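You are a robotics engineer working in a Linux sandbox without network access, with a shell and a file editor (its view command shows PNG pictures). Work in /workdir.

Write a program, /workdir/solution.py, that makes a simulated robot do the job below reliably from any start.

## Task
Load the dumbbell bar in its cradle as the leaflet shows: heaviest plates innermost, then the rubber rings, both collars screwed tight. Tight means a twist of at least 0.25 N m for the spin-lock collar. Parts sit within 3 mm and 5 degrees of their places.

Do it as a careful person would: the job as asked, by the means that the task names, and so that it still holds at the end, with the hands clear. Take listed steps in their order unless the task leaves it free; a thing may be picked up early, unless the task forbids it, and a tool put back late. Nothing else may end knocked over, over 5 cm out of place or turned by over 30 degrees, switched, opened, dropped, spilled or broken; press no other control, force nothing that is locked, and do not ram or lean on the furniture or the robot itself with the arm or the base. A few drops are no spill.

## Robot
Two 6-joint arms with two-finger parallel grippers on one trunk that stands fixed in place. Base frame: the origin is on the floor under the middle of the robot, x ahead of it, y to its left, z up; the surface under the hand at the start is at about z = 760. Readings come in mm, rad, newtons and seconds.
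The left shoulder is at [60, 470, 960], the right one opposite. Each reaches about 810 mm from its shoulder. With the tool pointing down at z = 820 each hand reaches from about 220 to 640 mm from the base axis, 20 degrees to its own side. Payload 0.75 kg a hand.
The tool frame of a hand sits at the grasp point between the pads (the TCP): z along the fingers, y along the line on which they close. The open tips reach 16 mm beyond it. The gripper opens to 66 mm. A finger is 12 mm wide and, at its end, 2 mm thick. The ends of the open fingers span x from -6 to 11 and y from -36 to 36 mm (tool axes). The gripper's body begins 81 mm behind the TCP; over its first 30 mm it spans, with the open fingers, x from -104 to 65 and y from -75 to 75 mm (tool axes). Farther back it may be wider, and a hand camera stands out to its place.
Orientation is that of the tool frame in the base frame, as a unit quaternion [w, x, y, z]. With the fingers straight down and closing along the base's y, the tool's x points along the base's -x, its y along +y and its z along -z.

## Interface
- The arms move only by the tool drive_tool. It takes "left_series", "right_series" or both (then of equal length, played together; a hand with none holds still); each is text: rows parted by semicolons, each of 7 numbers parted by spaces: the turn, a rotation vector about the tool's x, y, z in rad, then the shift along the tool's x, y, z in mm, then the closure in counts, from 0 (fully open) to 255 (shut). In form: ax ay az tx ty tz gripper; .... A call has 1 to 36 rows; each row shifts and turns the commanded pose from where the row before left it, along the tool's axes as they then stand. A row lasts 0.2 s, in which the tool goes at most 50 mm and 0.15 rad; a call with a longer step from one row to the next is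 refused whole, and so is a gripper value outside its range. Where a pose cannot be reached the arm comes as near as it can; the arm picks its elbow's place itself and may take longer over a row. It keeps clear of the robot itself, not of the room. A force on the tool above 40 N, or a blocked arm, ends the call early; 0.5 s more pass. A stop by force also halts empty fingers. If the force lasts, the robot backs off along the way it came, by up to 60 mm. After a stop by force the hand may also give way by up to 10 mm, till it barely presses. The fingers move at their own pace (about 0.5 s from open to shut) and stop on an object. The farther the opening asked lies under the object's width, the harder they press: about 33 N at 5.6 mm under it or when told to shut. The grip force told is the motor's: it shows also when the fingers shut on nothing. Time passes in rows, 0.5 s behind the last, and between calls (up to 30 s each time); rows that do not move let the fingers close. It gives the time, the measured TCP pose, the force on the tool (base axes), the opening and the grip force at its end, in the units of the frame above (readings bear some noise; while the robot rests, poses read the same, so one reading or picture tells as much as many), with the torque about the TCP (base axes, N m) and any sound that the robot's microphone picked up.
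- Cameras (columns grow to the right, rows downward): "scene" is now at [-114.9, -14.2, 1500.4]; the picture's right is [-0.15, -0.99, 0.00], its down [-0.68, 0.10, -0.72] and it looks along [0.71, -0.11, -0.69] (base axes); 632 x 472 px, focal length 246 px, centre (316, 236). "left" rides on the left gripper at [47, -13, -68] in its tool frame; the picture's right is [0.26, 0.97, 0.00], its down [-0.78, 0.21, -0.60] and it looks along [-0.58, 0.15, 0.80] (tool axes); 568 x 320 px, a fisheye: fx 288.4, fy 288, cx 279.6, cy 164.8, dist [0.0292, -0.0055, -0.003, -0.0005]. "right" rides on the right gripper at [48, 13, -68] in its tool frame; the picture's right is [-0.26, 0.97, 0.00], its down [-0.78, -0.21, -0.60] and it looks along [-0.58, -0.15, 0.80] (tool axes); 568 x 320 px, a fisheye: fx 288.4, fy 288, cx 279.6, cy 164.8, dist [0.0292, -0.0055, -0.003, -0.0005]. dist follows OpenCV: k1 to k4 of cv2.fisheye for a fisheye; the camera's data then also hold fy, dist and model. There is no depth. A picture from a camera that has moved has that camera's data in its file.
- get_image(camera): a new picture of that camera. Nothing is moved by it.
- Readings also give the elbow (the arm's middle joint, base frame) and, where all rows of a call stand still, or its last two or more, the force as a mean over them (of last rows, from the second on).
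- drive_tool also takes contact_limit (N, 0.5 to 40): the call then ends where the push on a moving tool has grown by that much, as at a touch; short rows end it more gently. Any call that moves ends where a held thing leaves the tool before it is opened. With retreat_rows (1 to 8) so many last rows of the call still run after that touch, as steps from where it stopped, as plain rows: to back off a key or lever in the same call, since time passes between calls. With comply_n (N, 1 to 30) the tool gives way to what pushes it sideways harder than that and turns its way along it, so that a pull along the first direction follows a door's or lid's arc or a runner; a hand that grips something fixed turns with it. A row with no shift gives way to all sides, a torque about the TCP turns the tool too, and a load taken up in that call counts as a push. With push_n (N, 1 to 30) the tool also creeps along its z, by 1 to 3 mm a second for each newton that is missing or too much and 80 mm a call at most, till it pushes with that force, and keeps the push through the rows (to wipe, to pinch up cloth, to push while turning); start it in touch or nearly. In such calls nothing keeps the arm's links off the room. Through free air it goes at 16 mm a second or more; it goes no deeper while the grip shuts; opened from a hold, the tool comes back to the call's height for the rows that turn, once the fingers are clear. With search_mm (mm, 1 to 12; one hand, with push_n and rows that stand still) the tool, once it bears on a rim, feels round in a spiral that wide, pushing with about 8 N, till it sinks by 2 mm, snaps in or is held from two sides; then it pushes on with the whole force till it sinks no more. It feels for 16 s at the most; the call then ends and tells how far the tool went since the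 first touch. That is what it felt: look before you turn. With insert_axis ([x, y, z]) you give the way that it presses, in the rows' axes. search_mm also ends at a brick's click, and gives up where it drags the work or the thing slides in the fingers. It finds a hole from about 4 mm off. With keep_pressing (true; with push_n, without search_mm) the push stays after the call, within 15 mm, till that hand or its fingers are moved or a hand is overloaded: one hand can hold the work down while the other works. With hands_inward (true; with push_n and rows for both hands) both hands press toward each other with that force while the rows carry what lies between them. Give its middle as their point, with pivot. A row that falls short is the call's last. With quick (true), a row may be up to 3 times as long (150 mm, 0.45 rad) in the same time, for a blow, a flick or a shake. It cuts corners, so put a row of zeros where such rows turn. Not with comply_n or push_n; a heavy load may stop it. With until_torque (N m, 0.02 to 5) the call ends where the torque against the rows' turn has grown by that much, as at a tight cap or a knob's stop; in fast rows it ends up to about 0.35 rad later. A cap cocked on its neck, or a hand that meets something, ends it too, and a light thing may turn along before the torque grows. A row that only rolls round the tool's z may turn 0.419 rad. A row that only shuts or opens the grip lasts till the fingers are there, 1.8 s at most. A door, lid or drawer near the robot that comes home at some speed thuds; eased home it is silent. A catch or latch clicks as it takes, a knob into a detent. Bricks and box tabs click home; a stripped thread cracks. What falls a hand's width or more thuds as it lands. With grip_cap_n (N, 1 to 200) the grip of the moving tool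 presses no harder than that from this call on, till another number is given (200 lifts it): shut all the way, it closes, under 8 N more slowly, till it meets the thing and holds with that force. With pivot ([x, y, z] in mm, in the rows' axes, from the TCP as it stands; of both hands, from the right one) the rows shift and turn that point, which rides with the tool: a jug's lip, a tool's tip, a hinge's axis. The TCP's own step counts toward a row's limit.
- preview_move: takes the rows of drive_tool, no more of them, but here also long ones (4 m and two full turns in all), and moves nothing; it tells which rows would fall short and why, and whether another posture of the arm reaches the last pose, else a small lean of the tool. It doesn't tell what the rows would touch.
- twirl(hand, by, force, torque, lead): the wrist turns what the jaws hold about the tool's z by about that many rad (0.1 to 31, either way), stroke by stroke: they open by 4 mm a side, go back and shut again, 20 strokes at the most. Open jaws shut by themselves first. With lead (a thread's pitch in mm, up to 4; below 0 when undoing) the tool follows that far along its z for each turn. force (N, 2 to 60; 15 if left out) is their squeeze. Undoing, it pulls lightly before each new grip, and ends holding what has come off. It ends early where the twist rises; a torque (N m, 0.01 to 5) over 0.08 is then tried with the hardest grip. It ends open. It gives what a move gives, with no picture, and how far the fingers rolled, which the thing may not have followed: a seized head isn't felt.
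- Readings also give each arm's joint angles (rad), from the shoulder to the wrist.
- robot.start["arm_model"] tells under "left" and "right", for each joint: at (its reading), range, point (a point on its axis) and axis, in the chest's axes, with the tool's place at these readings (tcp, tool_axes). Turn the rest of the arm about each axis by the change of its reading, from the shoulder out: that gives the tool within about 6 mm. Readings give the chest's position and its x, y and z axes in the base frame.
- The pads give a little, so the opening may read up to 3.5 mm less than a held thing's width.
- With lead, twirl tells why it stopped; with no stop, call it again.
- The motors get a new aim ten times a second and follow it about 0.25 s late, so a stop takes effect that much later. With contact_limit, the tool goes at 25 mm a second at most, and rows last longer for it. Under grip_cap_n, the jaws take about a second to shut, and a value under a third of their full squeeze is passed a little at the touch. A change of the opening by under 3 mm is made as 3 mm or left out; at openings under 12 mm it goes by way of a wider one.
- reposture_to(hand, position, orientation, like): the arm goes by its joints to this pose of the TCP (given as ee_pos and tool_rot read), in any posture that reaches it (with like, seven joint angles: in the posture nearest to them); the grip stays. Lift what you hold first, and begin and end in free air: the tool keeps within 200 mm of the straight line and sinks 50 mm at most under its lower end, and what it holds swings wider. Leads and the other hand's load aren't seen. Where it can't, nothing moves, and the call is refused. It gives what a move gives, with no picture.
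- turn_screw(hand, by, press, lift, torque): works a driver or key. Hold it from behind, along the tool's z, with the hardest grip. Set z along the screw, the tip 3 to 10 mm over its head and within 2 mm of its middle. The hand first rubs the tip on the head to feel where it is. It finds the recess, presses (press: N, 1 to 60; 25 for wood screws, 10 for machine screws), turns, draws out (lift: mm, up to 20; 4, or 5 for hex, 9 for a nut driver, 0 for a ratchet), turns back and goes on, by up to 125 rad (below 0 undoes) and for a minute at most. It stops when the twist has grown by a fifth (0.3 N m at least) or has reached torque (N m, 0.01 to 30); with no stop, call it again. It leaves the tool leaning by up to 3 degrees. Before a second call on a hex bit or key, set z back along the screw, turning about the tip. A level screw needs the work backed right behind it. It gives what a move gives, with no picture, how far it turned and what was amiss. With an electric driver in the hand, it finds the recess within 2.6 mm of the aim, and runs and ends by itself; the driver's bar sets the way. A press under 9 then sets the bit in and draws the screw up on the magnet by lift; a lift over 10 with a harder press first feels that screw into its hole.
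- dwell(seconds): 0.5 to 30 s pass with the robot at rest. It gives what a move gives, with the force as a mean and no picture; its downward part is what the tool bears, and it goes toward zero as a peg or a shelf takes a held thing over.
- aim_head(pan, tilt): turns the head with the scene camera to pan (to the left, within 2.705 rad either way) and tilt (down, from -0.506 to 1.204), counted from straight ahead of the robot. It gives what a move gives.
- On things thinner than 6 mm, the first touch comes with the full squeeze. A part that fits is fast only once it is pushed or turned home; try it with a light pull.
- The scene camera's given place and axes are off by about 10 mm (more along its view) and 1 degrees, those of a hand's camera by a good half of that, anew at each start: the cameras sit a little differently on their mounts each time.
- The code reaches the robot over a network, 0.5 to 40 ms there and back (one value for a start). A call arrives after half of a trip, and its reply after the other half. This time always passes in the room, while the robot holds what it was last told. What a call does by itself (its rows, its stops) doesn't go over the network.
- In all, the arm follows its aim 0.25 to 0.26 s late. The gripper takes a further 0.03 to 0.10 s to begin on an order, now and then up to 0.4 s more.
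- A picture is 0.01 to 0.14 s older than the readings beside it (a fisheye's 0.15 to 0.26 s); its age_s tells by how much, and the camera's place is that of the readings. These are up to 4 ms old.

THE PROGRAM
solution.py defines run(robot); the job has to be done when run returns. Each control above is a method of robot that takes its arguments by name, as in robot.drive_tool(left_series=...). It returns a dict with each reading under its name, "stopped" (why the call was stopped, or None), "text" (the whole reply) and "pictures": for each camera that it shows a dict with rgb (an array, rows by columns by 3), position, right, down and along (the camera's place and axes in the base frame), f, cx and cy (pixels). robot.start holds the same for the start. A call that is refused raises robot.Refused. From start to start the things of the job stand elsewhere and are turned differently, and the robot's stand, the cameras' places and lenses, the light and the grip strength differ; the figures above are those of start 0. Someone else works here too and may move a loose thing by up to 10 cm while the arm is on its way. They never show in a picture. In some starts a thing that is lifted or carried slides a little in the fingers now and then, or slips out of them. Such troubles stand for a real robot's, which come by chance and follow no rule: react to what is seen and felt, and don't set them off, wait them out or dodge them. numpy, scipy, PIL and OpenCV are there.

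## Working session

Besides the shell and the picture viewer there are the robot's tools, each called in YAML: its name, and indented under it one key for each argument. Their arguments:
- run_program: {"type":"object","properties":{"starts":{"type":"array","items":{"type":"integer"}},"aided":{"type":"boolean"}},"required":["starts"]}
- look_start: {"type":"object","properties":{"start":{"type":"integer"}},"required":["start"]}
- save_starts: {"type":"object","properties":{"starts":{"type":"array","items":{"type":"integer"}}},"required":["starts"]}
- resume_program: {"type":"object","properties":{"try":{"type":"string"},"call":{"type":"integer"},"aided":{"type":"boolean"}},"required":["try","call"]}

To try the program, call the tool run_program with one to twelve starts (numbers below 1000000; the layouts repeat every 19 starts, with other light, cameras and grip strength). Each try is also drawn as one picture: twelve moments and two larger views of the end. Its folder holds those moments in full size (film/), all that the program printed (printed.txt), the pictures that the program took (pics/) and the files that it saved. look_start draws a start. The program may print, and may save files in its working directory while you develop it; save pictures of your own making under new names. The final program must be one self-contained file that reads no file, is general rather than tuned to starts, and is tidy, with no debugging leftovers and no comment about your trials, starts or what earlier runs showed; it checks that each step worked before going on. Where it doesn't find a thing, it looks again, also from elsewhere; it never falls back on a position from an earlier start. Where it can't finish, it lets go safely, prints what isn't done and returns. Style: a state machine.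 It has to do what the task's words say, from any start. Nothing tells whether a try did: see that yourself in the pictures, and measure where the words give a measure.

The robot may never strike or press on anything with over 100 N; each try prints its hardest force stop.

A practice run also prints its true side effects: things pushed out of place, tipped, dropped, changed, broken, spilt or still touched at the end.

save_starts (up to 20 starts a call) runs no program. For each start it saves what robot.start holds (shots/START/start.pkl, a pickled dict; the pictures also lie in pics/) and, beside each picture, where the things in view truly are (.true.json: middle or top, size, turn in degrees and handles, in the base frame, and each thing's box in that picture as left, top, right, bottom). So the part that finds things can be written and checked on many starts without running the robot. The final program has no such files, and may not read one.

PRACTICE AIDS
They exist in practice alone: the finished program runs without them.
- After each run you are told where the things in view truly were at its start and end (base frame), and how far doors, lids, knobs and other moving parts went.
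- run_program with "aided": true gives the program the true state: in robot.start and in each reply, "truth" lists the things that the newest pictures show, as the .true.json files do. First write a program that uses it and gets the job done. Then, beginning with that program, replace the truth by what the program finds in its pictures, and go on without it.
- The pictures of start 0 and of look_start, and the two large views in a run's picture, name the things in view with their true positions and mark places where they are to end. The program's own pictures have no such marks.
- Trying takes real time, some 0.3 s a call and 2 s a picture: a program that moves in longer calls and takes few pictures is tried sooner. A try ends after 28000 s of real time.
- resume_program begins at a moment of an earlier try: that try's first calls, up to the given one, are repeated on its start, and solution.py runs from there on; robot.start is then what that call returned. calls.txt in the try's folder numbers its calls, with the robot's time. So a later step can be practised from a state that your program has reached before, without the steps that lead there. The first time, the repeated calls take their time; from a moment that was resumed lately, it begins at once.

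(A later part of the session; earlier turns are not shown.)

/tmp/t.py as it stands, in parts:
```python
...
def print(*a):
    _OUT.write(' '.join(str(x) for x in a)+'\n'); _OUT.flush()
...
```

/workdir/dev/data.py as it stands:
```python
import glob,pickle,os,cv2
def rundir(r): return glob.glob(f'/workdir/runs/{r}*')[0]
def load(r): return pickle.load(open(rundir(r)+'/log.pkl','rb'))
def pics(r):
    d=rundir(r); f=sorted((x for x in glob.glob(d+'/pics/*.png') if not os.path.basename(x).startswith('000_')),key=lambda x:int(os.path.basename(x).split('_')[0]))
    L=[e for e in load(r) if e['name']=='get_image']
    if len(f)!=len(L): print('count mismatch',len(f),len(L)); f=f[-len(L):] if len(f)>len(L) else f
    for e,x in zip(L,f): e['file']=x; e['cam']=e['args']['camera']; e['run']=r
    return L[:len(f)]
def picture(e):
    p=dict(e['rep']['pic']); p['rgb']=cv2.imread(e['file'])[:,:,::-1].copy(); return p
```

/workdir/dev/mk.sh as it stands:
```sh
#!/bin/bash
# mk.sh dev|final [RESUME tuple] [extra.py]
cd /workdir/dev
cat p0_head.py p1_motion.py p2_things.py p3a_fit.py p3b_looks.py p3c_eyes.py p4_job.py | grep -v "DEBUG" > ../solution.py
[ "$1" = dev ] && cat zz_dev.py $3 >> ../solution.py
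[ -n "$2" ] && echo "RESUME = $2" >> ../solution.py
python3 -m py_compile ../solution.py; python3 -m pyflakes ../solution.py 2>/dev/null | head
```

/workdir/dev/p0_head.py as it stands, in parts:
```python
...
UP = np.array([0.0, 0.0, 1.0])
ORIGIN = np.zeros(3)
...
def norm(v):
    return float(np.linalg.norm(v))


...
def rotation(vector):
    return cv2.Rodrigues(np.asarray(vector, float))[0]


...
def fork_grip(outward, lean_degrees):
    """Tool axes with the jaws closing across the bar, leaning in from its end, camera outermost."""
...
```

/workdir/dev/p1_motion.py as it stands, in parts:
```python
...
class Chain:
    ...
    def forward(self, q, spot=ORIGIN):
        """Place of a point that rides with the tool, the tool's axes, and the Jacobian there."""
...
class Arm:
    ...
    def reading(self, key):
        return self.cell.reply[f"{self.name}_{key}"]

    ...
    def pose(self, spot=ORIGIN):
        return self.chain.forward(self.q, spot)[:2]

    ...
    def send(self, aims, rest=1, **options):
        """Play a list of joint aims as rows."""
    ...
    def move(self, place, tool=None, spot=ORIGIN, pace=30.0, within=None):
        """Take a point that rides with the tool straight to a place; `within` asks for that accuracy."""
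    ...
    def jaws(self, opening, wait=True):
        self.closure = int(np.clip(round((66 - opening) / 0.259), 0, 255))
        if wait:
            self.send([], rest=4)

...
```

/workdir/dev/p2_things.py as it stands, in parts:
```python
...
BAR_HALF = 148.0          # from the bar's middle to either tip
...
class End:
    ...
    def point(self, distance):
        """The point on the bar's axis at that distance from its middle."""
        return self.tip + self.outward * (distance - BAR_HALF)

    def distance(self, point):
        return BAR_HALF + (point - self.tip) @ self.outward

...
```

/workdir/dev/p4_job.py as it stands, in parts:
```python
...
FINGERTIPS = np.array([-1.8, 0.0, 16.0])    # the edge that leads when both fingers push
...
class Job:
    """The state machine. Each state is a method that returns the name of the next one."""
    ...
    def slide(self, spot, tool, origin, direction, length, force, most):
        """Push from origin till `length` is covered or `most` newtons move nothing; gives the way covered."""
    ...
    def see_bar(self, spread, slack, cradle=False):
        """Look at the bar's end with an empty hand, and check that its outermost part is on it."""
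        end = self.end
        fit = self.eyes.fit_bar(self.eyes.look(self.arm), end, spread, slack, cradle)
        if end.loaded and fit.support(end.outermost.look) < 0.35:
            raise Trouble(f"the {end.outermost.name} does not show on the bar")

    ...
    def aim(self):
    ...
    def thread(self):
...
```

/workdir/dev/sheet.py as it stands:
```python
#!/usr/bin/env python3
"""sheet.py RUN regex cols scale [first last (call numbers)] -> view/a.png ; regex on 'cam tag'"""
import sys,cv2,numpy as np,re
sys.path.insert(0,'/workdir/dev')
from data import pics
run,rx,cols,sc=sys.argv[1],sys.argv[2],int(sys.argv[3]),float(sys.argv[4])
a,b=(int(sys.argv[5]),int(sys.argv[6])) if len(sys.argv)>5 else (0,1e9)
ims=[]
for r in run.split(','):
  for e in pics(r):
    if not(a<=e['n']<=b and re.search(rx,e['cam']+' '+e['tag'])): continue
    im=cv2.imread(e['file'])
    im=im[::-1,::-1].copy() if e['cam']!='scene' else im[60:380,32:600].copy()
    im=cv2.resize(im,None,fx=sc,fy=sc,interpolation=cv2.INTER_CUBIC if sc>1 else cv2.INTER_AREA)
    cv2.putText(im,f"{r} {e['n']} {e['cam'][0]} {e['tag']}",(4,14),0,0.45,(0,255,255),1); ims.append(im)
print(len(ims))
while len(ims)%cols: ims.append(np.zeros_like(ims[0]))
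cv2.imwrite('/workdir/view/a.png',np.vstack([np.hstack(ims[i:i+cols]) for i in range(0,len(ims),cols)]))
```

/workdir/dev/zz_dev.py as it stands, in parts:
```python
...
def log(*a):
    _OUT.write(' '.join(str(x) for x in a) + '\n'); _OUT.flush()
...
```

```bash
cd /workdir && sed -n '/== call 243 /,/== call 262 /p' runs/017_start2/out.txt | cut -c1-170 | head -22; echo; sed -n '/== call 234 /,/== call 261 /p' runs/017_start0/out.txt | cut -c1-170; python3 - <<'E'
import sys; sys.path.insert(0,'/workdir/dev')
from data import *
import numpy as np
for r,a,b in (('017_start0',236,262),('017_start2',250,258)):
  for e in load(r):
    if a<=e['n']<=b and 'truth' in e['rep']:
        T=e['rep']['truth']; print(e['n'],[(int(t['size'][0]),t['centre'][1],t['yaw'],t['tilt']) for t in T if t['name']=='change plate' and t['centre'][0]>450],[t['centre'][1] for t in T if t['name']=='dumbbell bar'], e['rep'].get('right_ft_force'))
E
```

```text
== call 243 t=299 real=411 push right 0.75 kg plate
   bar #246 moved [-6.7  4.1 -2.5] err [-2.3  1.2 -2.7] ax [ -0.8 -57.    0.9] slack [-1.4 25.2] true [ 2. 27.] | 0.92/251 blu0.95 met0.85 red0.90
      press #249 f=1.5 d=120.8 miss=[-2.6  1.6 -1.5] | part [524, -96, 849] y5 t90 bar [524, 20, 850] y-90 t0 cradle [525, 20, 812] y-90 t0 holder [358, -180, 797] y-90 t
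      press #250 f=1.5 d=115.5 miss=[-0.1 -1.6  2.1] | part [524, -91, 849] y165 t90 bar [524, 20, 850] y-90 t0 cradle [525, 20, 812] y-90 t0 holder [358, -180, 797] y-90
      press #251 f=1.5 d=110.0 miss=[-0.  -1.4  0.7] | part [524, -85, 849] y170 t90 bar [524, 20, 850] y-90 t0 cradle [525, 20, 812] y-90 t0 holder [358, -180, 797] y-90
      press #252 f=1.5 d=104.2 miss=[-0.7 -1.3  1.3] | part [524, -79, 849] y171 t90 bar [524, 20, 850] y-90 t0 cradle [525, 20, 812] y-90 t0 holder [358, -180, 797] y-90
      press #253 f=1.5 d=99.0 miss=[-2.2 -1.2  1.8] | part [524, -74, 849] y171 t90 bar [524, 20, 850] y-90 t0 cradle [525, 20, 812] y-90 t0 holder [358, -180, 797] y-90 
      press #254 f=1.5 d=98.4 miss=[-1.3 -0.6  1. ] | part [524, -73, 849] y167 t90 bar [524, 20, 850] y-90 t0 cradle [525, 20, 812] y-90 t0 holder [358, -180, 797] y-90 
      press #255 f=2.5 d=97.2 miss=[-1.9  0.3  1.7] | part [524, -72, 849] y-176 t90 bar [524, 20, 850] y-90 t0 cradle [525, 20, 812] y-90 t0 holder [358, -180, 797] y-90
!! stopped 256 stopped in row 1 (right hand): the force on the tool passed its limit at 40 N (the readings are from after the stop); the commanded pose is now the measure
      press #256 f=2.5 d=99.9 miss=[ 1.1 -3.7  0.3] | part [523, -75, 849] y179 t90 bar [524, 18, 850] y-90 t0 cradle [525, 19, 812] y-90 t0 holder [358, -180, 797] y-90 
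!! TROUBLE the right arm was stopped: stopped in row 1 (right hand): the force on the tool passed its limit at 40 N (the readings are from after the stop); the commanded 
== call 256 t=315 real=432 recover right 0.75 kg plate
== call 262 t=325 real=444 survey right 0.75 kg plate

== call 234 t=297 real=396 push right 0.75 kg plate
   bar #237 moved [-8.1  0.7 -6.4] err [-5.4  2.6 -4.2] ax [  1.2 -57.    1.6] slack [ 1.6 26.2] true [ 0. 27.] | 0.92/267 blu0.98 met0.80 red0.89
      press #239 f=1.5 d=121.4 miss=[ 0.1  1.5 -0.8] | part [524, -96, 849] y-3 t90 bar [524, 20, 850] y-90 t0 cradle [525, 20, 812] y-90 t0 holder [358, -180, 797] y-90 
      press #240 f=1.5 d=116.3 miss=[ 1.2 -1.7  0.1] | part [524, -91, 849] y161 t90 bar [524, 20, 850] y-90 t0 cradle [525, 20, 812] y-90 t0 holder [358, -180, 797] y-90
      press #241 f=1.5 d=110.9 miss=[ 1.2 -1.6 -0.8] | part [524, -86, 849] y175 t90 bar [524, 20, 850] y-90 t0 cradle [525, 20, 812] y-90 t0 holder [358, -180, 797] y-90
      press #242 f=1.5 d=106.0 miss=[ 1.6 -2.1 -0.8] | part [524, -80, 849] y177 t90 bar [524, 20, 850] y-90 t0 cradle [525, 20, 812] y-90 t0 holder [358, -180, 797] y-90
      press #243 f=1.5 d=100.4 miss=[ 1.7 -1.4 -0.4] | part [524, -75, 849] y176 t90 bar [524, 20, 850] y-90 t0 cradle [525, 20, 812] y-90 t0 holder [358, -180, 797] y-90
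      press #244 f=1.5 d=99.9 miss=[ 2.  -2.2 -0.5] | part [524, -75, 849] y175 t90 bar [524, 20, 850] y-90 t0 cradle [525, 20, 812] y-90 t0 holder [358, -180, 797] y-90 
      press #245 f=2.5 d=97.3 miss=[-0.7  2.  -0.5] | part [524, -72, 849] y179 t90 bar [524, 20, 850] y-90 t0 cradle [525, 20, 812] y-90 t0 holder [358, -180, 797] y-90 
      press #246 f=2.5 d=100.9 miss=[ 4.  -4.7 -0.8] | part [523, -70, 871] y-139 t81 bar [523, 22, 859] y-91 t17 cradle [524, 20, 812] y-91 t0 holder [358, -180, 797] y-
      press #247 f=3.5 d=98.2 miss=[-0.1  2.3 -1.5] | part [522, -73, 849] y179 t90 bar [523, 19, 850] y-91 t16 cradle [524, 20, 812] y-91 t0 holder [358, -180, 797] y-90
      press #248 f=2.5 d=98.0 miss=[ 3.2 -0.9  2.2] | part [522, -73, 849] y179 t90 bar [523, 19, 850] y-91 t16 cradle [524, 20, 812] y-91 t0 holder [358, -180, 797] y-90
      press #249 f=3.5 d=97.9 miss=[ 0.9 -0.5 -1.6] | part [522, -73, 849] y179 t90 bar [523, 19, 850] y-91 t16 cradle [524, 20, 812] y-91 t0 holder [358, -180, 797] y-90
      press #250 f=4.7 d=97.9 miss=[ 0.3 -0.5 -1.4] | part [522, -73, 849] y179 t90 bar [523, 19, 850] y-91 t16 cradle [524, 20, 812] y-91 t0 holder [358, -180, 797] y-90
   bar #252 moved [-3.2 -0.8 -0.3] err [-5.   2.8 -4.5] ax [  0.9 -57.    1.2] slack [1.2 2.4] true [1. 1.] | 0.92/287 blu0.97 met0.79 red0.95
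      press #254 f=1.5 d=97.0 miss=[-0.3  1.4  0.1] | part [522, -72, 849] y179 t90 bar [523, 19, 850] y-91 t16 cradle [524, 20, 812] y-91 t0 holder [358, -180, 797] y-90
      press #255 f=1.5 d=96.8 miss=[ 0.5 -0.8 -0.6] | part [522, -72, 849] y179 t90 bar [523, 19, 850] y-91 t17 cradle [524, 20, 812] y-91 t0 holder [358, -180, 797] y-90
      press #256 f=2.5 d=96.8 miss=[ 0.1 -0.5 -0.5] | part [522, -72, 849] y179 t90 bar [523, 19, 850] y-91 t17 cradle [524, 20, 812] y-91 t0 holder [358, -180, 797] y-90
      press #257 f=3.5 d=96.4 miss=[ 1.6 -0.1  0.7] | part [522, -72, 849] y179 t90 bar [523, 19, 850] y-91 t17 cradle [524, 20, 812] y-91 t0 holder [358, -180, 797] y-90
      press #258 f=4.7 d=96.2 miss=[ 1.8 -0.4  0.7] | part [522, -72, 849] y179 t90 bar [523, 19, 850] y-91 t17 cradle [524, 20, 812] y-91 t0 holder [358, -180, 797] y-90
   bar #260 moved [0.1 0.3 0.6] err [-4.9  3.1 -3.9] ax [  0.5 -57.    1.2] slack [0.3 1.8] true [1. 1.] | 0.91/279 blu0.97 met0.78 red0.95
== call 261 t=326 real=451 step_done right 0.75 kg plate
236 [(128, 102.0, -180.0, 90), (113, 112.0, 1.0, 90), (113, -97.0, 1.0, 90), (128, -60.0, 0.0, 90)] [20.0] [-0.1, -1.0, 2.8]
237 [(128, 102.0, -180.0, 90), (113, 112.0, 1.0, 90), (113, -97.0, 1.0, 90), (128, -60.0, 0.0, 90)] [20.0] None
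238 [(128, 102.0, -180.0, 90), (113, 112.0, 1.0, 90), (113, -97.0, 1.0, 90), (128, -60.0, 0.0, 90)] [20.0] [-8.0, -4.1, 2.3]
239 [(128, 102.0, -180.0, 90), (113, 112.0, 2.0, 90), (113, -96.0, -3.0, 90), (128, -60.0, 0.0, 90)] [20.0] [-9.0, -6.6, 0.5]
240 [(128, 102.0, -180.0, 90), (113, 112.0, 0.0, 90), (113, -91.0, 161.0, 90), (128, -60.0, 0.0, 90)] [20.0] [-8.1, -6.1, 0.3]
241 [(128, 102.0, -180.0, 90), (113, 112.0, 0.0, 90), (113, -86.0, 175.0, 90), (128, -60.0, 0.0, 90)] [20.0] [-8.6, -6.5, 1.4]
242 [(128, 102.0, -180.0, 90), (113, 112.0, 0.0, 90), (113, -80.0, 177.0, 90), (128, -60.0, 0.0, 90)] [20.0] [-9.0, -6.6, 0.8]
243 [(128, 102.0, 180.0, 90), (113, 112.0, 0.0, 90), (113, -75.0, 176.0, 90), (128, -60.0, 0.0, 90)] [20.0] [-8.2, -7.4, 0.8]
244 [(128, 102.0, 180.0, 90), (113, 112.0, 0.0, 90), (113, -75.0, 175.0, 90), (128, -60.0, 0.0, 90)] [20.0] [-7.5, -6.6, 2.5]
245 [(128, 102.0, 179.0, 90), (113, 112.0, 0.0, 90), (113, -72.0, 179.0, 90), (128, -60.0, 0.0, 90)] [20.0] [-3.8, -4.1, 0.4]
246 [(128, 105.0, 114.0, 94), (113, 115.0, 68.0, 94), (113, -70.0, -139.0, 81), (128, -59.0, -42.0, 81)] [22.0] [-6.5, -8.3, 2.0]
247 [(128, 103.0, 179.0, 90), (113, 116.0, -4.0, 90), (113, -73.0, 179.0, 90), (128, -63.0, 0.0, 90)] [19.0] [11.0, 2.3, -3.9]
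248 [(128, 103.0, 178.0, 90), (113, 116.0, -4.0, 90), (113, -73.0, 179.0, 90), (128, -63.0, 0.0, 90)] [19.0] [-8.1, -7.6, 0.7]
249 [(128, 103.0, 178.0, 90), (113, 116.0, -3.0, 90), (113, -73.0, 179.0, 90), (128, -63.0, 0.0, 90)] [19.0] [6.0, -0.7, 0.4]
250 [(128, 103.0, 178.0, 90), (113, 116.0, -3.0, 90), (113, -73.0, 179.0, 90), (128, -63.0, 0.0, 90)] [19.0] [-5.3, -9.5, -1.8]
251 [(128, 103.0, 178.0, 90), (113, 116.0, -3.0, 90), (113, -72.0, 180.0, 90), (128, -62.0, 0.0, 90)] [19.0] [9.0, 4.6, -3.9]
252 [(128, 103.0, 178.0, 90), (113, 116.0, -3.0, 90), (113, -72.0, 180.0, 90), (128, -62.0, 0.0, 90)] [19.0] None
253 [(128, 103.0, 178.0, 90), (113, 116.0, -3.0, 90), (113, -72.0, 180.0, 90), (128, -62.0, 0.0, 90)] [19.0] [-8.2, -4.5, 2.0]
254 [(128, 103.0, 178.0, 90), (113, 116.0, -3.0, 90), (113, -72.0, 179.0, 90), (128, -62.0, -1.0, 90)] [19.0] [-7.9, -6.7, 1.4]
255 [(128, 103.0, 178.0, 90), (113, 116.0, -3.0, 90), (113, -72.0, 179.0, 90), (128, -62.0, -1.0, 90)] [19.0] [-7.7, -6.8, 0.9]
256 [(128, 103.0, 178.0, 90), (113, 116.0, -3.0, 90), (113, -72.0, 179.0, 90), (128, -62.0, -1.0, 90)] [19.0] [-4.6, -6.3, 1.3]
257 [(128, 103.0, 178.0, 90), (113, 116.0, -4.0, 90), (113, -72.0, 179.0, 90), (128, -62.0, -1.0, 90)] [19.0] [-0.9, -5.7, 1.4]
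258 [(128, 103.0, 178.0, 90), (113, 116.0, -4.0, 90), (113, -72.0, 179.0, 90), (128, -62.0, -1.0, 90)] [19.0] [-6.3, -8.8, 1.9]
259 [(128, 103.0, 178.0, 90), (113, 116.0, -4.0, 90), (113, -72.0, 179.0, 90), (128, -62.0, -1.0, 90)] [19.0] [8.9, 2.8, -4.0]
260 [(128, 103.0, 178.0, 90), (113, 116.0, -4.0, 90), (113, -72.0, 179.0, 90), (128, -62.0, -1.0, 90)] [19.0] None
261 [(128, 103.0, 178.0, 90), (113, 116.0, -4.0, 90), (113, -72.0, 179.0, 90), (128, -62.0, -1.0, 90)] [19.0] [0.2, 0.5, -3.9]
262 [(128, 103.0, 178.0, 90), (113, 116.0, -4.0, 90), (113, -72.0, 179.0, 90), (128, -62.0, -1.0, 90)] [] [5.8, 1.0, 2.3]
250 [(128, 101.0, 0.0, 90), (113, 111.0, 1.0, 90), (113, -91.0, 165.0, 90), (128, -62.0, -17.0, 89)] [20.0] [-7.5, -6.0, 1.6]
251 [(128, 101.0, 0.0, 90), (113, 111.0, 1.0, 90), (113, -85.0, 170.0, 90), (128, -62.0, -17.0, 89)] [20.0] [-6.7, -5.9, 2.3]
252 [(128, 101.0, 0.0, 90), (113, 111.0, 1.0, 90), (113, -79.0, 171.0, 90), (128, -62.0, -17.0, 89)] [20.0] [-6.8, -6.2, 0.7]
253 [(128, 101.0, 0.0, 90), (113, 111.0, 0.0, 90), (113, -74.0, 171.0, 90), (128, -62.0, -17.0, 89)] [20.0] [-7.6, -6.4, 1.9]
254 [(128, 101.0, 0.0, 90), (113, 111.0, 0.0, 90), (113, -73.0, 167.0, 90), (128, -62.0, -17.0, 89)] [20.0] [-6.3, -5.0, 1.7]
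255 [(128, 101.0, 0.0, 90), (113, 111.0, 0.0, 90), (113, -72.0, -176.0, 90), (128, -62.0, -6.0, 90)] [20.0] [-7.3, -6.5, 1.1]
256 [(128, 99.0, -81.0, 90), (113, 109.0, -10.0, 90), (113, -75.0, 179.0, 90), (128, -65.0, -1.0, 90)] [18.0] [-1.8, -0.1, -1.3]
257 [(128, 99.0, -63.0, 90), (113, 109.0, -8.0, 90), (113, -75.0, 179.0, 90), (128, -65.0, -1.0, 90)] [18.0] [4.2, 0.5, -4.5]
258 [(128, 99.0, -4.0, 90), (113, 109.0, -3.0, 90), (113, -78.0, 179.0, 90), (128, -64.0, 2.0, 90)] [19.0] [3.5, -2.0, -3.9]
```

```bash
cd /workdir && cat > dev/jolt.py <<'E'
import sys,glob,os; sys.path.insert(0,'/workdir/dev')
from data import *
import numpy as np
NM={128:'R',113:'B',93:'Y',68:'G',49:'r',55:'C'}
def stack(T):
    b=[t for t in T if t['name']=='dumbbell bar']
    if not b: return None,None
    B=np.array(b[0]['centre']); a=np.radians(b[0]['yaw']); u=np.array([np.cos(a),np.sin(a),0]); u*=np.sign(u[1])
    S={}
    for t in T:
        if t['name'] in('change plate','rubber ring','spin-lock collar'):
            v=np.array(t['centre'])-B; d=v@u
            if abs(d)<150 and np.linalg.norm(v-u*d)<30: S[('L' if d>0 else 'R')+NM.get(int(round(t['size'][0])),'?')]=(abs(d),v[2])
    return b[0],S
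for r in sys.argv[1:]:
  for d in sorted(glob.glob(f'/workdir/runs/{r}*')):
    if not os.path.exists(d+'/log.pkl'): continue
    prev=None; last=-9
    for e in pickle.load(open(d+'/log.pkl','rb')):
        T=e['rep'].get('truth')
        if not T: continue
        b,S=stack(T)
        if b is None: continue
        if prev:
            pb,P=prev
            jump=[k for k in S if k in P and P[k][0]<135 and abs(P[k][1])<2.5 and (S[k][0]-P[k][0]>2.5 or abs(S[k][1]-P[k][1])>3)]
            if (jump or abs(b['tilt']-pb['tilt'])>8 and 'screw' not in e['tag'] or e['rep'].get('stopped')) and e['n']>last+2:
                last=e['n']; print(os.path.basename(d),e['n'],e['tag'],'STOP' if e['rep'].get('stopped') else '',{k:int(round(v[0])) for k,v in sorted(P.items(),key=lambda kv:(kv[0][0],kv[1][0]))},'->',{k:int(round(S[k][0])) for k in jump},pb['tilt'],b['tilt'])
        prev=b,S
E
python3 dev/jolt.py 01
```

```text
Traceback (most recent call last):
  File "/workdir/dev/jolt.py", line 20, in <module>
    T=e['rep'].get('truth')
      ~^^^^^^^
TypeError: tuple indices must be integers or slices, not str
```

```bash
cd /workdir && python3 dev/jolt.py 012 013 014 015 016 017
```

```text
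012_start0 332   {'LR': 80, 'LB': 90, 'RR': 81, 'RB': 94} -> {'LR': 94, 'LB': 109} 0 22
014_start0 240  STOP {'LR': 81, 'LB': 91, 'RR': 80, 'RB': 91} -> {'LR': 90, 'LB': 102, 'RB': 100, 'RR': 84} 0 3
014_start13 23  STOP {} -> {} 0 0
017_start0 246 push 0.75 kg plate  {'LR': 82, 'LB': 92, 'RR': 80, 'RB': 92} -> {'LR': 83, 'LB': 93, 'RB': 92, 'RR': 81} 0 17
017_start11 221 carry 0.75 kg plate STOP {'LR': 81, 'LB': 91, 'RR': 80} -> {} 0 0
017_start11 259 carry 0.75 kg plate STOP {'LR': 81, 'LB': 91, 'RR': 80} -> {} 0 0
017_start11 263 carry 0.75 kg plate STOP {'LR': 81, 'LB': 91, 'RR': 80} -> {} 0 0
017_start13 304 thread 0.5 kg plate  {'LR': 83, 'LB': 93, 'LY': 120, 'RR': 81, 'RB': 91} -> {'LY': 126} 0 0
017_start13 368 thread 0.5 kg plate  {'LR': 82, 'LB': 92, 'LY': 102, 'RR': 84, 'RB': 94, 'RY': 120} -> {'RY': 123} 0 0
017_start2 256 push 0.75 kg plate STOP {'LR': 81, 'LB': 91, 'RR': 82, 'RB': 92} -> {} 0 0
```

```bash
cd /workdir && cat > dev/ex3.py <<'E'
def _st(job):
    T = job.cell.robot.truth
    return ' '.join(f"{int(t['size'][0])}:{t['centre'][1]:.0f},{t['centre'][2]:.0f},y{t['yaw']:.0f},t{t['tilt']}" for t in T if (t['name'] == 'change plate' and t['centre'][0] > 450) or t['name'] == 'dumbbell bar')
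def _ex(self):
    arm, end = self.arm, self.end
    np.set_printoptions(precision=2)
    tool = arm.pose()[1]; at = arm.pose(FINGERTIPS)[0]
    log(_st(self))
    step = np.linalg.lstsq(arm.chain.forward(arm.q, FINGERTIPS)[2], np.r_[-end.outward, ORIGIN], rcond=None)[0]
    for i in range(30):
        arm.send([arm.aim + step * 0.5], rest=0)
        log(i, f'{end.distance(arm.pose(FINGERTIPS)[0]):.1f}', arm.reading('ft_force'), _st(self))
Job.ex = _ex
Job.recover = lambda self: None
E
python3 - <<'E'
import pickle
print([k for k in pickle.load(open('/workdir/runs/017_start0/snaps.pkl','rb')) if 220<k<270])
E
grep -n "RESUME" dev/zz_dev.py
```

```text
[234, 261, 262, 264]
87:RESUME = None
91:    if RESUME:
92:        tap.n = RESUME[1]
93:        job = _load(pickle.load(open(f'/workdir/runs/{RESUME[0]}/snaps.pkl', 'rb'))[RESUME[1]], tap)
96:        if len(RESUME) > 2: job.state = RESUME[2]
```

```bash
cd /workdir && cat > dev/ex3.py <<'E'
def _st(job):
    T = job.cell.robot.truth
    return ' '.join(f"{int(t['size'][0])}:{t['centre'][1]:.0f},{t['centre'][2]:.0f},y{t['yaw']:.0f},t{t['tilt']}" for t in T if (t['name'] == 'change plate' and t['centre'][0] > 450) or t['name'] == 'dumbbell bar')
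def _ex(self):
    arm, end = self.arm, self.end
    kind, tool = end.outermost, fork_grip(end.outward, 45)
    arm.jaws(min(50, 1.6 * kind.radius), wait=False)
    arm.move(end.point(BAR_HALF + 45) + UP * 70, tool, FINGERTIPS)
    arm.move(end.point(BAR_HALF + 25) + UP * 15, tool, FINGERTIPS, pace=20)
    self.see_bar(7.0, 3.0)
    tool = fork_grip(end.axis, 45)
    origin = end.point(end.loaded[kind] + kind.thickness / 2 + 5) + UP * 4
    arm.move(origin, tool, FINGERTIPS, pace=10, within=2)
    self.slide(FINGERTIPS, tool, origin, -end.outward, 5 + end.slack - 4, 1.5, 4)
    log(_st(self))
    step = np.linalg.lstsq(arm.chain.forward(arm.q, FINGERTIPS)[2], np.r_[-end.outward, ORIGIN], rcond=None)[0]
    for i in range(24):
        arm.send([arm.aim + step * 0.5], rest=0)
        log(i, f'{end.distance(arm.pose(FINGERTIPS)[0]):.1f}', arm.reading('ft_force'), _st(self))
Job.ex = _ex
Job.recover = lambda self: None
E
dev/mk.sh dev "('017_start0',234,'ex')" ex3.py
```

```text
(no output)
```

resume_program:
  try: "017_start0"
  call: 234
  aided: true

```text
start 0: the program ran to its end; ended at 320 s after 23 calls; force stops 1, the hardest at 40 N; side effects: db blue right is still touched; picture: runs/019_start0/film.png
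truly, at the start (base frame, mm): change plate middle [348.0, 327.0, 815.0], turned 88.0 degrees; change plate middle [348.0, 235.0, 833.0], turned 87.0 degrees; rubber ring middle [349.0, 189.0, 794.0], turned 88.0 degrees; change plate middle [349.0, 143.0, 803.0], turned 88.0 degrees; change plate middle [349.0, 97.0, 825.0], turned 87.0 degrees; change plate middle [355.0, -65.0, 825.0], turned 172.0 degrees; rubber ring middle [355.0, -111.0, 794.0], turned 172.0 degrees; change plate middle [355.0, -157.0, 803.0], turned 172.0 degrees; change plate middle [355.0, -203.0, 833.0], turned 170.0 degrees; change plate middle [355.0, -295.0, 815.0], turned 172.0 degrees; spin-lock collar middle [348.0, 281.0, 796.0], turned -89.0 degrees; spin-lock collar middle [355.0, -249.0, 796.0], turned -91.0 degrees; plate holder middle [358.0, -180.0, 797.0], turned -90.0 degrees; dumbbell bar middle [525.0, 20.0, 850.0], turned -90.0 degrees; plate holder middle [352.0, 212.0, 797.0], turned -90.0 degrees; loading cradle middle [525.0, 20.0, 812.0], turned -90.0 degrees
truly, at the end (base frame, mm): change plate middle [348.0, 327.0, 816.0], turned 127.0 degrees; change plate middle [525.0, 100.0, 849.0], turned 177.0 degrees; rubber ring middle [349.0, 189.0, 794.0], turned -110.0 degrees; change plate middle [349.0, 143.0, 804.0], turned 157.0 degrees; change plate middle [525.0, 111.0, 849.0], turned -2.0 degrees; change plate middle [524.0, -74.0, 849.0], turned 179.0 degrees; rubber ring middle [355.0, -111.0, 794.0], turned -65.0 degrees; change plate middle [355.0, -157.0, 804.0], turned 32.0 degrees; change plate middle [524.0, -63.0, 849.0], turned -1.0 degrees; change plate middle [355.0, -295.0, 816.0], turned 155.0 degrees; spin-lock collar middle [348.0, 281.0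, 796.0], turned -89.0 degrees; spin-lock collar middle [355.0, -249.0, 796.0], turned -91.0 degrees; dumbbell bar middle [524.0, 19.0, 850.0], turned -90.0 degrees; loading cradle middle [525.0, 20.0, 812.0], turned -90.0 degrees; plate holder middle [358.0, -180.0, 797.0], turned -90.0 degrees; dumbbell leaflet middle [788.0, -64.0, 893.0], turned -89.0 degrees
truly, parts that move: table box left latch turns from 0 (shut) to 150 (open) degrees: 148 at the start, 148 to 148 on the way, 148 at the end
Trouble in ex: the right arm was stopped: stopped in row 1 (right hand): the force on the tool passed its limit at 40 N (the readings are from after the stop); the commanded pose is now the measured one
```

```bash
cd /workdir && grep -v "   press" runs/019*/out.txt | cut -c1-170
```

```text
== call 234 t=297 real=0 ex right 0.75 kg plate
   bar #237 moved [-8.6  0.4 -6.9] err [-5.8  2.2 -4.7] ax [  1.2 -57.    1.8] slack [ 1.9 25.8] true [ 0. 27.] | 0.92/267 blu0.98 met0.81 red0.89
128:102,849,y179,t90 113:112,849,y0,t90 113:-74,849,y177,t90 128:-60,849,y0,t90 296:20,850,y-90,t0
0 98.8 [-8.9, -7.1, 1.6] 128:102,849,y179,t90 113:112,849,y0,t90 113:-74,849,y177,t90 128:-60,849,y0,t90 296:20,850,y-90,t0
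1 98.5 [-9.3, -6.6, 2.1] 128:102,849,y179,t90 113:112,849,y0,t90 113:-73,849,y176,t90 128:-60,849,y0,t90 296:20,850,y-90,t0
2 97.9 [-8.6, -7.2, 1.3] 128:102,849,y179,t90 113:112,849,y0,t90 113:-73,849,y175,t90 128:-60,849,y0,t90 296:20,850,y-90,t0
3 97.4 [-8.7, -7.3, 1.5] 128:102,849,y179,t90 113:112,849,y0,t90 113:-73,849,y175,t90 128:-60,849,y0,t90 296:20,850,y-90,t0
4 97.4 [-8.1, -6.9, 0.8] 128:102,849,y179,t90 113:112,849,y0,t90 113:-73,849,y175,t90 128:-60,849,y0,t90 296:20,850,y-90,t0
5 97.4 [-7.3, -6.9, 0.2] 128:102,849,y179,t90 113:112,849,y0,t90 113:-72,849,y175,t90 128:-60,849,y0,t90 296:20,850,y-90,t0
6 97.3 [-6.2, -5.7, 0.8] 128:102,849,y180,t90 113:112,849,y0,t90 113:-72,849,y175,t90 128:-60,849,y0,t90 296:20,850,y-90,t0
7 95.5 [-6.3, -6.7, 0.9] 128:102,849,y180,t90 113:112,849,y0,t90 113:-70,849,y177,t90 128:-60,849,y0,t90 296:20,850,y-90,t0
8 95.5 [-7.8, -6.4, 1.4] 128:102,849,y180,t90 113:112,849,y0,t90 113:-70,849,y177,t90 128:-60,849,y0,t90 296:20,850,y-90,t0
9 95.5 [-7.6, -7.6, 1.9] 128:102,849,y180,t90 113:112,849,y0,t90 113:-70,849,y177,t90 128:-60,849,y0,t90 296:20,850,y-90,t0
10 95.5 [-7.2, -7.9, 1.4] 128:102,849,y180,t90 113:112,849,y0,t90 113:-70,849,y177,t90 128:-60,849,y0,t90 296:20,850,y-90,t0
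!! stopped 257 stopped in row 1 (right hand): the force on the tool passed its limit at 40 N (the readings are from after the stop); the commanded pose is now the measure
!! TROUBLE the right arm was stopped: stopped in row 1 (right hand): the force on the tool passed its limit at 40 N (the readings are from after the stop); the commanded 
== call 257 t=320 real=34 recover right 0.75 kg plate
== end call 257 real=34
```

```bash
cd /workdir && cat > dev/ex3.py <<'E'
SPIN, HEIGHT, OPEN = 8, 4, 50
def _st(job):
    T = job.cell.robot.truth
    return ' '.join(f"{int(t['size'][0])}:{t['centre'][1]:.0f},{t['centre'][2]:.0f},y{t['yaw']:.0f},t{t['tilt']}" for t in T if (t['name'] == 'change plate' and t['centre'][0] > 450) or t['name'] == 'dumbbell bar')
def _ex(self):
    arm, end = self.arm, self.end
    kind, tool = end.outermost, fork_grip(end.outward, 45)
    arm.jaws(OPEN, wait=False)
    arm.move(end.point(BAR_HALF + 45) + UP * 70, tool, FINGERTIPS)
    arm.move(end.point(BAR_HALF + 25) + UP * 15, tool, FINGERTIPS, pace=20)
    self.see_bar(7.0, 3.0)
    tool = fork_grip(end.axis, 45)
    origin = end.point(end.loaded[kind] + kind.thickness / 2 + 5) + UP * HEIGHT
    arm.move(origin, tool, FINGERTIPS, pace=10, within=2)
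    self.slide(FINGERTIPS, tool, origin, -end.outward, 9, 1.5, 4)
    tool = rotation(end.outward * np.radians(SPIN)) @ tool
    self.slide(FINGERTIPS, tool, origin, -end.outward, 5 + end.slack - 3, 1.5, 4)
    log(_st(self))
    step = np.linalg.lstsq(arm.chain.forward(arm.q, FINGERTIPS)[2], np.r_[-end.outward, ORIGIN], rcond=None)[0]
    for i in range(26):
        arm.send([arm.aim + step * 0.7], rest=0)
        log(i, f'{end.distance(arm.pose(FINGERTIPS)[0]):.1f}', arm.reading('ft_force'), _st(self))
    arm.move(end.point(BAR_HALF + 25) + UP * 15, fork_grip(end.outward, 45), FINGERTIPS, pace=20)
    self.see_bar(7.0, 3.0)
Job.ex = _ex
Job.recover = lambda self: None
E
dev/mk.sh dev "('017_start0',234,'ex')" ex3.py
```

```text
(no output)
```

resume_program:
  try: "017_start0"
  call: 234
  aided: true

```text
start 0: the program ran to its end; ended at 321 s after 24 calls; force stops 1, the hardest at 40 N; side effects: none; picture: runs/020_start0/film.png
truly, at the start (base frame, mm): change plate middle [348.0, 327.0, 815.0], turned 88.0 degrees; change plate middle [348.0, 235.0, 833.0], turned 87.0 degrees; rubber ring middle [349.0, 189.0, 794.0], turned 88.0 degrees; change plate middle [349.0, 143.0, 803.0], turned 88.0 degrees; change plate middle [349.0, 97.0, 825.0], turned 87.0 degrees; change plate middle [355.0, -65.0, 825.0], turned 172.0 degrees; rubber ring middle [355.0, -111.0, 794.0], turned 172.0 degrees; change plate middle [355.0, -157.0, 803.0], turned 172.0 degrees; change plate middle [355.0, -203.0, 833.0], turned 170.0 degrees; change plate middle [355.0, -295.0, 815.0], turned 172.0 degrees; spin-lock collar middle [348.0, 281.0, 796.0], turned -89.0 degrees; spin-lock collar middle [355.0, -249.0, 796.0], turned -91.0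 degrees; plate holder middle [358.0, -180.0, 797.0], turned -90.0 degrees; dumbbell bar middle [525.0, 20.0, 850.0], turned -90.0 degrees; plate holder middle [352.0, 212.0, 797.0], turned -90.0 degrees; loading cradle middle [525.0, 20.0, 812.0], turned -90.0 degrees
truly, at the end (base frame, mm): change plate middle [348.0, 327.0, 816.0], turned 127.0 degrees; change plate middle [526.0, 107.0, 849.0], turned -159.0 degrees; rubber ring middle [349.0, 189.0, 794.0], turned -110.0 degrees; change plate middle [349.0, 143.0, 804.0], turned 157.0 degrees; change plate middle [525.0, 118.0, 849.0], turned -159.0 degrees; change plate middle [527.0, -71.0, 849.0], turned -1.0 degrees; rubber ring middle [355.0, -111.0, 794.0], turned -65.0 degrees; change plate middle [355.0, -157.0, 804.0], turned 32.0 degrees; change plate middle [527.0, -61.0, 849.0], turned 0.0 degrees; change plate middle [355.0, -295.0, 816.0], turned 155.0 degrees; spin-lock collar middle [348.0, 281.0, 796.0], turned -89.0 degrees; spin-lock collar middle [355.0, -249.0, 796.0], turned -91.0 degrees; dumbbell bar middle [526.0, 19.0, 850.0], turned -90.0 degrees; loading cradle middle [526.0, 20.0, 812.0], turned -89.0 degrees; plate holder middle [358.0, -180.0, 797.0], turned -90.0 degrees; dumbbell leaflet middle [788.0, -64.0, 893.0], turned -89.0 degrees
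truly, parts that move: table box left latch turns from 0 (shut) to 150 (open) degrees: 148 at the start, 148 to 148 on the way, 148 at the end
Trouble in ex: the right arm was stopped: stopped in row 1 (right hand): the force on the tool passed its limit at 40 N (the readings are from after the stop); the commanded pose is now the measured one
```

```bash
cd /workdir && grep -v "   press" runs/020*/out.txt | cut -c1-150 | awk 'NR<6 || NR%2==0 || /!!/'; python3 dev/sheet.py 020 right 2 1.2
```

```text
== call 234 t=297 real=0 ex right 0.75 kg plate
   bar #237 moved [-8.3  0.8 -6. ] err [-5.6  2.6 -3.7] ax [  1.2 -57.    1.6] slack [ 0.8 26.4] true [ 0. 27.] | 0.93/269 blu0.97 met0.83 red0.90
128:102,849,y180,t90 113:112,849,y0,t90 113:-72,849,y173,t90 128:-60,849,y0,t90 296:20,850,y-90,t0
0 95.8 [-7.8, -6.5, 1.3] 128:102,849,y180,t90 113:112,849,y0,t90 113:-71,849,y176,t90 128:-60,849,y0,t90 296:20,850,y-90,t0
1 95.8 [-6.6, -6.1, 1.0] 128:102,849,y180,t90 113:112,849,y0,t90 113:-71,849,y176,t90 128:-60,849,y0,t90 296:20,850,y-90,t0
2 95.3 [-8.2, -7.6, 0.6] 128:102,849,y180,t90 113:112,849,y0,t90 113:-71,849,y176,t90 128:-60,849,y0,t90 296:20,850,y-90,t0
4 95.2 [-5.7, -5.9, 1.8] 128:102,849,y180,t90 113:112,849,y0,t90 113:-71,849,y176,t90 128:-60,849,y0,t90 296:20,850,y-90,t0
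!! stopped 258 stopped in row 1 (right hand): the force on the tool passed its limit at 40 N (the readings are from after the stop); the commanded pos
!! TROUBLE the right arm was stopped: stopped in row 1 (right hand): the force on the tool passed its limit at 40 N (the readings are from after the s
== call 258 t=321 real=39 recover right 0.75 kg plate
1
```

```bash
cd /workdir && cat > dev/ex4.py <<'E'
def _ex0(self):
    arm, end = self.arm, self.end
    at, tool = arm.pose(arm.spot)
    arm.move(at, rotation(tool[:, 1] * np.radians(-8)) @ tool, arm.spot)
    self.aim(); self.thread()
    return 'ex'
Job.ex0 = _ex0
E
sed -i 's/^SPIN, HEIGHT, OPEN = .*/SPIN, HEIGHT, OPEN = 0, 4, 50/' dev/ex3.py; dev/mk.sh dev "('017_start0',211,'ex0')" "ex3.py ex4.py"
```

```text
(no output)
```

resume_program:
  try: "017_start0"
  call: 211
  aided: true

```text
start 0: the program ran to its end; ended at 333 s after 64 calls; force stops 0; side effects: none; picture: runs/021_start0/film.png
truly, at the start (base frame, mm): change plate middle [348.0, 327.0, 815.0], turned 88.0 degrees; change plate middle [348.0, 235.0, 833.0], turned 87.0 degrees; rubber ring middle [349.0, 189.0, 794.0], turned 88.0 degrees; change plate middle [349.0, 143.0, 803.0], turned 88.0 degrees; change plate middle [349.0, 97.0, 825.0], turned 87.0 degrees; change plate middle [355.0, -65.0, 825.0], turned 172.0 degrees; rubber ring middle [355.0, -111.0, 794.0], turned 172.0 degrees; change plate middle [355.0, -157.0, 803.0], turned 172.0 degrees; change plate middle [355.0, -203.0, 833.0], turned 170.0 degrees; change plate middle [355.0, -295.0, 815.0], turned 172.0 degrees; spin-lock collar middle [348.0, 281.0, 796.0], turned -89.0 degrees; spin-lock collar middle [355.0, -249.0, 796.0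], turned -91.0 degrees; plate holder middle [358.0, -180.0, 797.0], turned -90.0 degrees; dumbbell bar middle [525.0, 20.0, 850.0], turned -90.0 degrees; plate holder middle [352.0, 212.0, 797.0], turned -90.0 degrees; loading cradle middle [525.0, 20.0, 812.0], turned -90.0 degrees
truly, at the end (base frame, mm): change plate middle [348.0, 327.0, 816.0], turned 127.0 degrees; change plate middle [525.0, 125.0, 842.0], turned 89.0 degrees; rubber ring middle [349.0, 189.0, 794.0], turned -110.0 degrees; change plate middle [349.0, 143.0, 804.0], turned 157.0 degrees; change plate middle [525.0, 252.0, 765.0], turned 79.0 degrees; change plate middle [525.0, -61.0, 877.0], turned -29.0 degrees; rubber ring middle [355.0, -111.0, 794.0], turned -65.0 degrees; change plate middle [355.0, -157.0, 804.0], turned 32.0 degrees; change plate middle [525.0, -51.0, 875.0], turned -44.0 degrees; change plate middle [355.0, -295.0, 816.0], turned 155.0 degrees; spin-lock collar middle [348.0, 281.0, 796.0], turned -89.0 degrees; spin-lock collar middle [355.0, -249.0, 796.0], turned -91.0 degrees; plate holder middle [358.0, -180.0, 797.0], turned -90.0 degrees; dumbbell bar middle [525.0, 27.0, 861.0], turned -90.0 degrees; loading cradle middle [525.0, 20.0, 812.0], turned -90.0 degrees; table box left latch middle [637.0, -377.0, 879.0], turned to 148.0 degrees (shut 0.0, open 150.0)
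truly, parts that move: table box left latch turns from 0 (shut) to 150 (open) degrees: 148 at the start, 148 to 148 on the way, 148 at the end
Trouble in ex: the right end of the bar is not where it was
```

```bash
cd /workdir && grep -v "   press\|held" runs/021*/out.txt | cut -c1-150 | awk 'NR>5 && (NR%2==0 || /!!/)'
```

```text
   bar #234 moved [-8.4 -0.8 -7.2] err [-5.4  2.6 -3.8] ax [  1.3 -57.    1.5] slack [ 0.2 26.5] true [ 0. 27.] | 0.93/263 blu0.98 met0.83 red0.89
0 98.2 [-7.4, -7.2, 0.9] 128:102,849,y179,t90 113:112,849,y0,t90 113:-73,849,y0,t90 128:-60,849,y0,t90 296:20,850,y-90,t0
2 96.4 [-6.5, -4.0, 0.5] 128:113,843,y90,t108 113:123,841,y79,t108 113:-61,884,y-36,t76 128:-51,882,y-52,t76 296:27,864,y-90,t14
4 91.4 [-9.0, -6.2, 1.6] 128:124,842,y90,t101 113:252,765,y79,t180 113:-62,878,y-29,t79 128:-52,875,y-44,t79 296:27,861,y-90,t16
6 91.1 [-9.4, -6.6, 2.7] 128:124,842,y90,t101 113:252,765,y79,t180 113:-62,878,y-29,t79 128:-52,875,y-44,t79 296:27,861,y-90,t16
8 91.2 [-8.7, -8.1, 1.4] 128:124,842,y90,t101 113:252,765,y79,t180 113:-62,878,y-29,t79 128:-52,875,y-44,t79 296:27,861,y-90,t16
10 91.0 [-9.0, -8.5, 2.3] 128:125,842,y90,t101 113:252,765,y79,t180 113:-62,878,y-29,t79 128:-52,875,y-44,t79 296:27,861,y-90,t16
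12 90.9 [-8.9, -9.3, 2.1] 128:125,842,y90,t101 113:252,765,y79,t180 113:-62,878,y-29,t79 128:-52,875,y-44,t79 296:27,861,y-90,t16
14 90.9 [-8.4, -8.6, 3.7] 128:125,842,y90,t101 113:252,765,y79,t180 113:-62,878,y-29,t79 128:-52,875,y-44,t79 296:27,861,y-90,t16
16 90.9 [-8.9, -10.4, 2.8] 128:125,842,y90,t101 113:252,765,y79,t180 113:-61,878,y-29,t79 128:-52,875,y-44,t79 296:27,861,y-90,t16
18 91.2 [-8.9, -11.3, 1.9] 128:125,842,y90,t101 113:252,765,y79,t180 113:-61,878,y-29,t79 128:-52,875,y-44,t79 296:27,861,y-90,t16
20 91.2 [-8.6, -11.5, 2.0] 128:125,842,y89,t101 113:252,765,y79,t180 113:-61,878,y-29,t79 128:-52,875,y-44,t79 296:27,861,y-90,t16
22 90.9 [-9.7, -11.5, 2.5] 128:125,842,y89,t101 113:252,765,y79,t180 113:-61,878,y-29,t79 128:-51,875,y-44,t79 296:27,861,y-90,t16
24 90.8 [-8.3, -12.1, 2.9] 128:125,842,y89,t101 113:252,765,y79,t180 113:-61,878,y-30,t79 128:-51,875,y-44,t79 296:27,861,y-90,t16
   bar #275 NONE moved [ 4.  -1.6  0.4] err [ -6.4  -4.4 -14.8] ax [  1.3 -57.    1.5] slack [ 0.2 26.5] true [-2. -2.] | 0.19/234 blu0.18 met0.21
!! TROUBLE the right end of the bar is not where it was | part [525, -61, 877] y-29 t79 bar [525, 27, 861] y-90 t16 cradle [525, 20, 812] y-90 t0 hold
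== call 275 t=333 real=136 recover right 0.75 kg plate
```

```bash
cd /workdir && cat > dev/hist.py <<'E'
import sys,glob,os; sys.path.insert(0,'/workdir/dev')
sys.argv,args=sys.argv[:1],sys.argv[1:]
from jolt import *
side=args[0]
for r in args[1:]:
  for d in sorted(glob.glob(f'/workdir/runs/{r}*')):
    if not os.path.exists(d+'/log.pkl'): continue
    out=[];prev=None
    for e in pickle.load(open(d+'/log.pkl','rb')):
        T=e['rep'].get('truth')
        if not T: continue
        b,S=stack(T)
        if b is None or side+'B' not in S or side+'R' not in S: continue
        H={'R':80,'B':90,'Y':100,'G':110}
        s=tuple(int(round(S[side+k][0]-H[k])) if side+k in S and S[side+k][0]-H[k]<9 else None for k in 'RBYG')
        s=','.join('' if v is None else str(v) for v in s).rstrip(',')+(f"t{b['tilt']}" if b['tilt'] else '')
        if s!=prev: out.append(f"{e['n']}:{s}")
        prev=s
    print(os.path.basename(d),' '.join(out[:34]))
E
python3 dev/hist.py R 012 014 017; echo; python3 dev/hist.py L 012 014 017
```

```text
012_start0 300:1 331:1,4 332:0,0t22 333:1,1t22 380:1,1t23 384:1,1t22 386:0,0t22 388:0,1t22 412:1,1t22 457:0,1t22
014_start0 215:0 237:0,3 238:0,1 240:4t3
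014_start11 
014_start13 
014_start2 215:0 241:0,6 243:0,4 244:0,0 357:0,0,4 359:0,0,2 360:0,0,1 361:0,0,0 463:0,0,0,4 464:0,0,0,3 465:0,0,0,2 466:0,0,0,0 733:0,0,0,1 740:0,0,0,0 895:0,1,1,1 899:0,0,1,1 900:0,0,0,1 906:0,0,0,0
017_start0 223:0 243:0,5 245:0,2 246:1,2t17 247:2,2t16 251:1,1t16 255:1,1t17 274:1,1t18 317:1,1t19 337:1,1t20 383:1,1t21 395:1,1,3t21 397:1,1,1t21 432:1,1,1t22 498:1,1,1,5t22 499:1,1,1,3t22 500:1,1,1,2t22 501:1,1,1,1t22 795:1,1,1,1t23 796:1,1,1,1t22 837:1,1,1,1t23 838:1,1,1,1t22 878:1,1,1,1t23 882:1,1,1,1t22 887:1,1,1,1t23 888:1,1,1,1t22 931:1,1,1,1t23 932:1,1,1,1t22 1013:1,1,1,1t23 1015:1,1,1,1t22 1018:0,0,0,0t22 1025:1,1,1,1t22 1026:0,0,0,0t22 1037:0,0,0,0t23
017_start11 
017_start13 224:2 236:3 238:2 239:3 240:2 250:2,7 251:2,3 253:2,2 255:1,1 359:2,2 361:3,3 362:4,4 368:2,2 379:2,2,5 382:2,2,3 383:2,2,2 386:1,1,1 491:1,1,1,6 493:1,1,1,2 494:1,1,1,1
017_start2 228:2 253:2,4 254:2,3 255:2,2 256:3,3 258:3,7 272:3,6 273:3,5 274:3,4 275:3,3 278:1,2 279:0,0 383:0,1 402:0,1,5 403:0,1,3 404:0,1,2 406:0,0,1 439:0,1,1 521:0,0,1 529:1,1,1 530:1,1,1,3 531:1,1,1,1 759:1,1,1,1t1 760:1,1,1,1 772:0,0,0,0 1028:1,1,1,1 1036:1,1,1,1t1 1037:1,1,1,1 1152:0,0,0,0 1179:0,0,0,1 1328:0,0,0,0

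012_start0 212:0 245:0,7 246:0,2 247:0,0 332:t22 380:t23 384:t22
014_start0 155:1 181:1,6 183:1,4 184:1,2 185:1,1 240:t3
014_start11 156:0 179:0,4 181:0,2 182:0,0
014_start13 
014_start2 156:0 178:0,6 179:0,0 306:0,0,5 307:0,0,1 309:0,0,0 409:0,0,0,5 410:0,0,0,4 411:0,0,0,0 740:0,0,1,1 741:0,0,0,0 887:0,1,1,1 888:1,1,1,1 895:0,0,0,0
017_start0 155:2 177:2,6 178:2,2 246:3,3t17 247:4,7t16 255:4,7t17 269:4,6t17 270:4,5t17 271:4,4t17 274:4,4t18 286:0,0t18 317:0,0t19 336:0,0,3t19 337:0,0,1t20 383:0,0,1t21 432:0,0,1t22 449:0,0,1,5t22 450:0,0,1,4t22 451:0,0,1,1t22 795:0,0,1,1t23 796:0,0,1,1t22 837:0,0,1,1t23 838:0,0,1,1t22 878:0,0,1,1t23 882:0,0,1,1t22 887:0,0,1,1t23 888:0,0,1,1t22 931:0,0,1,1t23 932:0,0,1,1t22 967:0,0,0,1t22 973:0,0,1,1t22 976:0,0,0,1t22 979:0,0,0,0t22 1013:0,0,0,0t23
017_start11 159:2 182:2,4 184:2,3 185:2,2 186:1,1
017_start13 149:3 173:3,8 174:3,5 175:3,4 176:3,3 179:0,0 255:0,1 296:1,1 300:2,2 303:3,3 304:2,2 315:2,2,5 316:2,2,4 318:2,2,2 432:1,1,2 442:1,1,2,5 444:1,1,2,3 445:1,1,2,2 446:1,1,1,2 574:1,1,1,1
017_start2 164:1 187:1,6 188:1,5 189:1,4 190:1,2 191:1,1 258:0,0 351:0,0,7 352:0,0,5 353:0,0,4 354:0,0,0 469:0,0,0,7 470:0,0,0,5 471:0,0,0,4 472:0,0,0,3 474:0,0,0,0 759:0,0,0,0t1 760:0,0,0,0 772:1,1,1,1 968:1,1,0,0 969:0,0,0,0 1014:1,1,1,1 1026:1,1,1,0 1027:0,0,0,0 1029:-1,-1,-1,-1 1036:-1,-1,-1,-1t1 1037:-1,-1,-1,-1 1086:0,0,-1,-1 1087:0,0,0,-1 1105:0,0,0,0 1133:0,0,0,-1 1134:0,-1,-1,-1 1135:-1,-1,-1,-1 1152:0,0,0,0
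```

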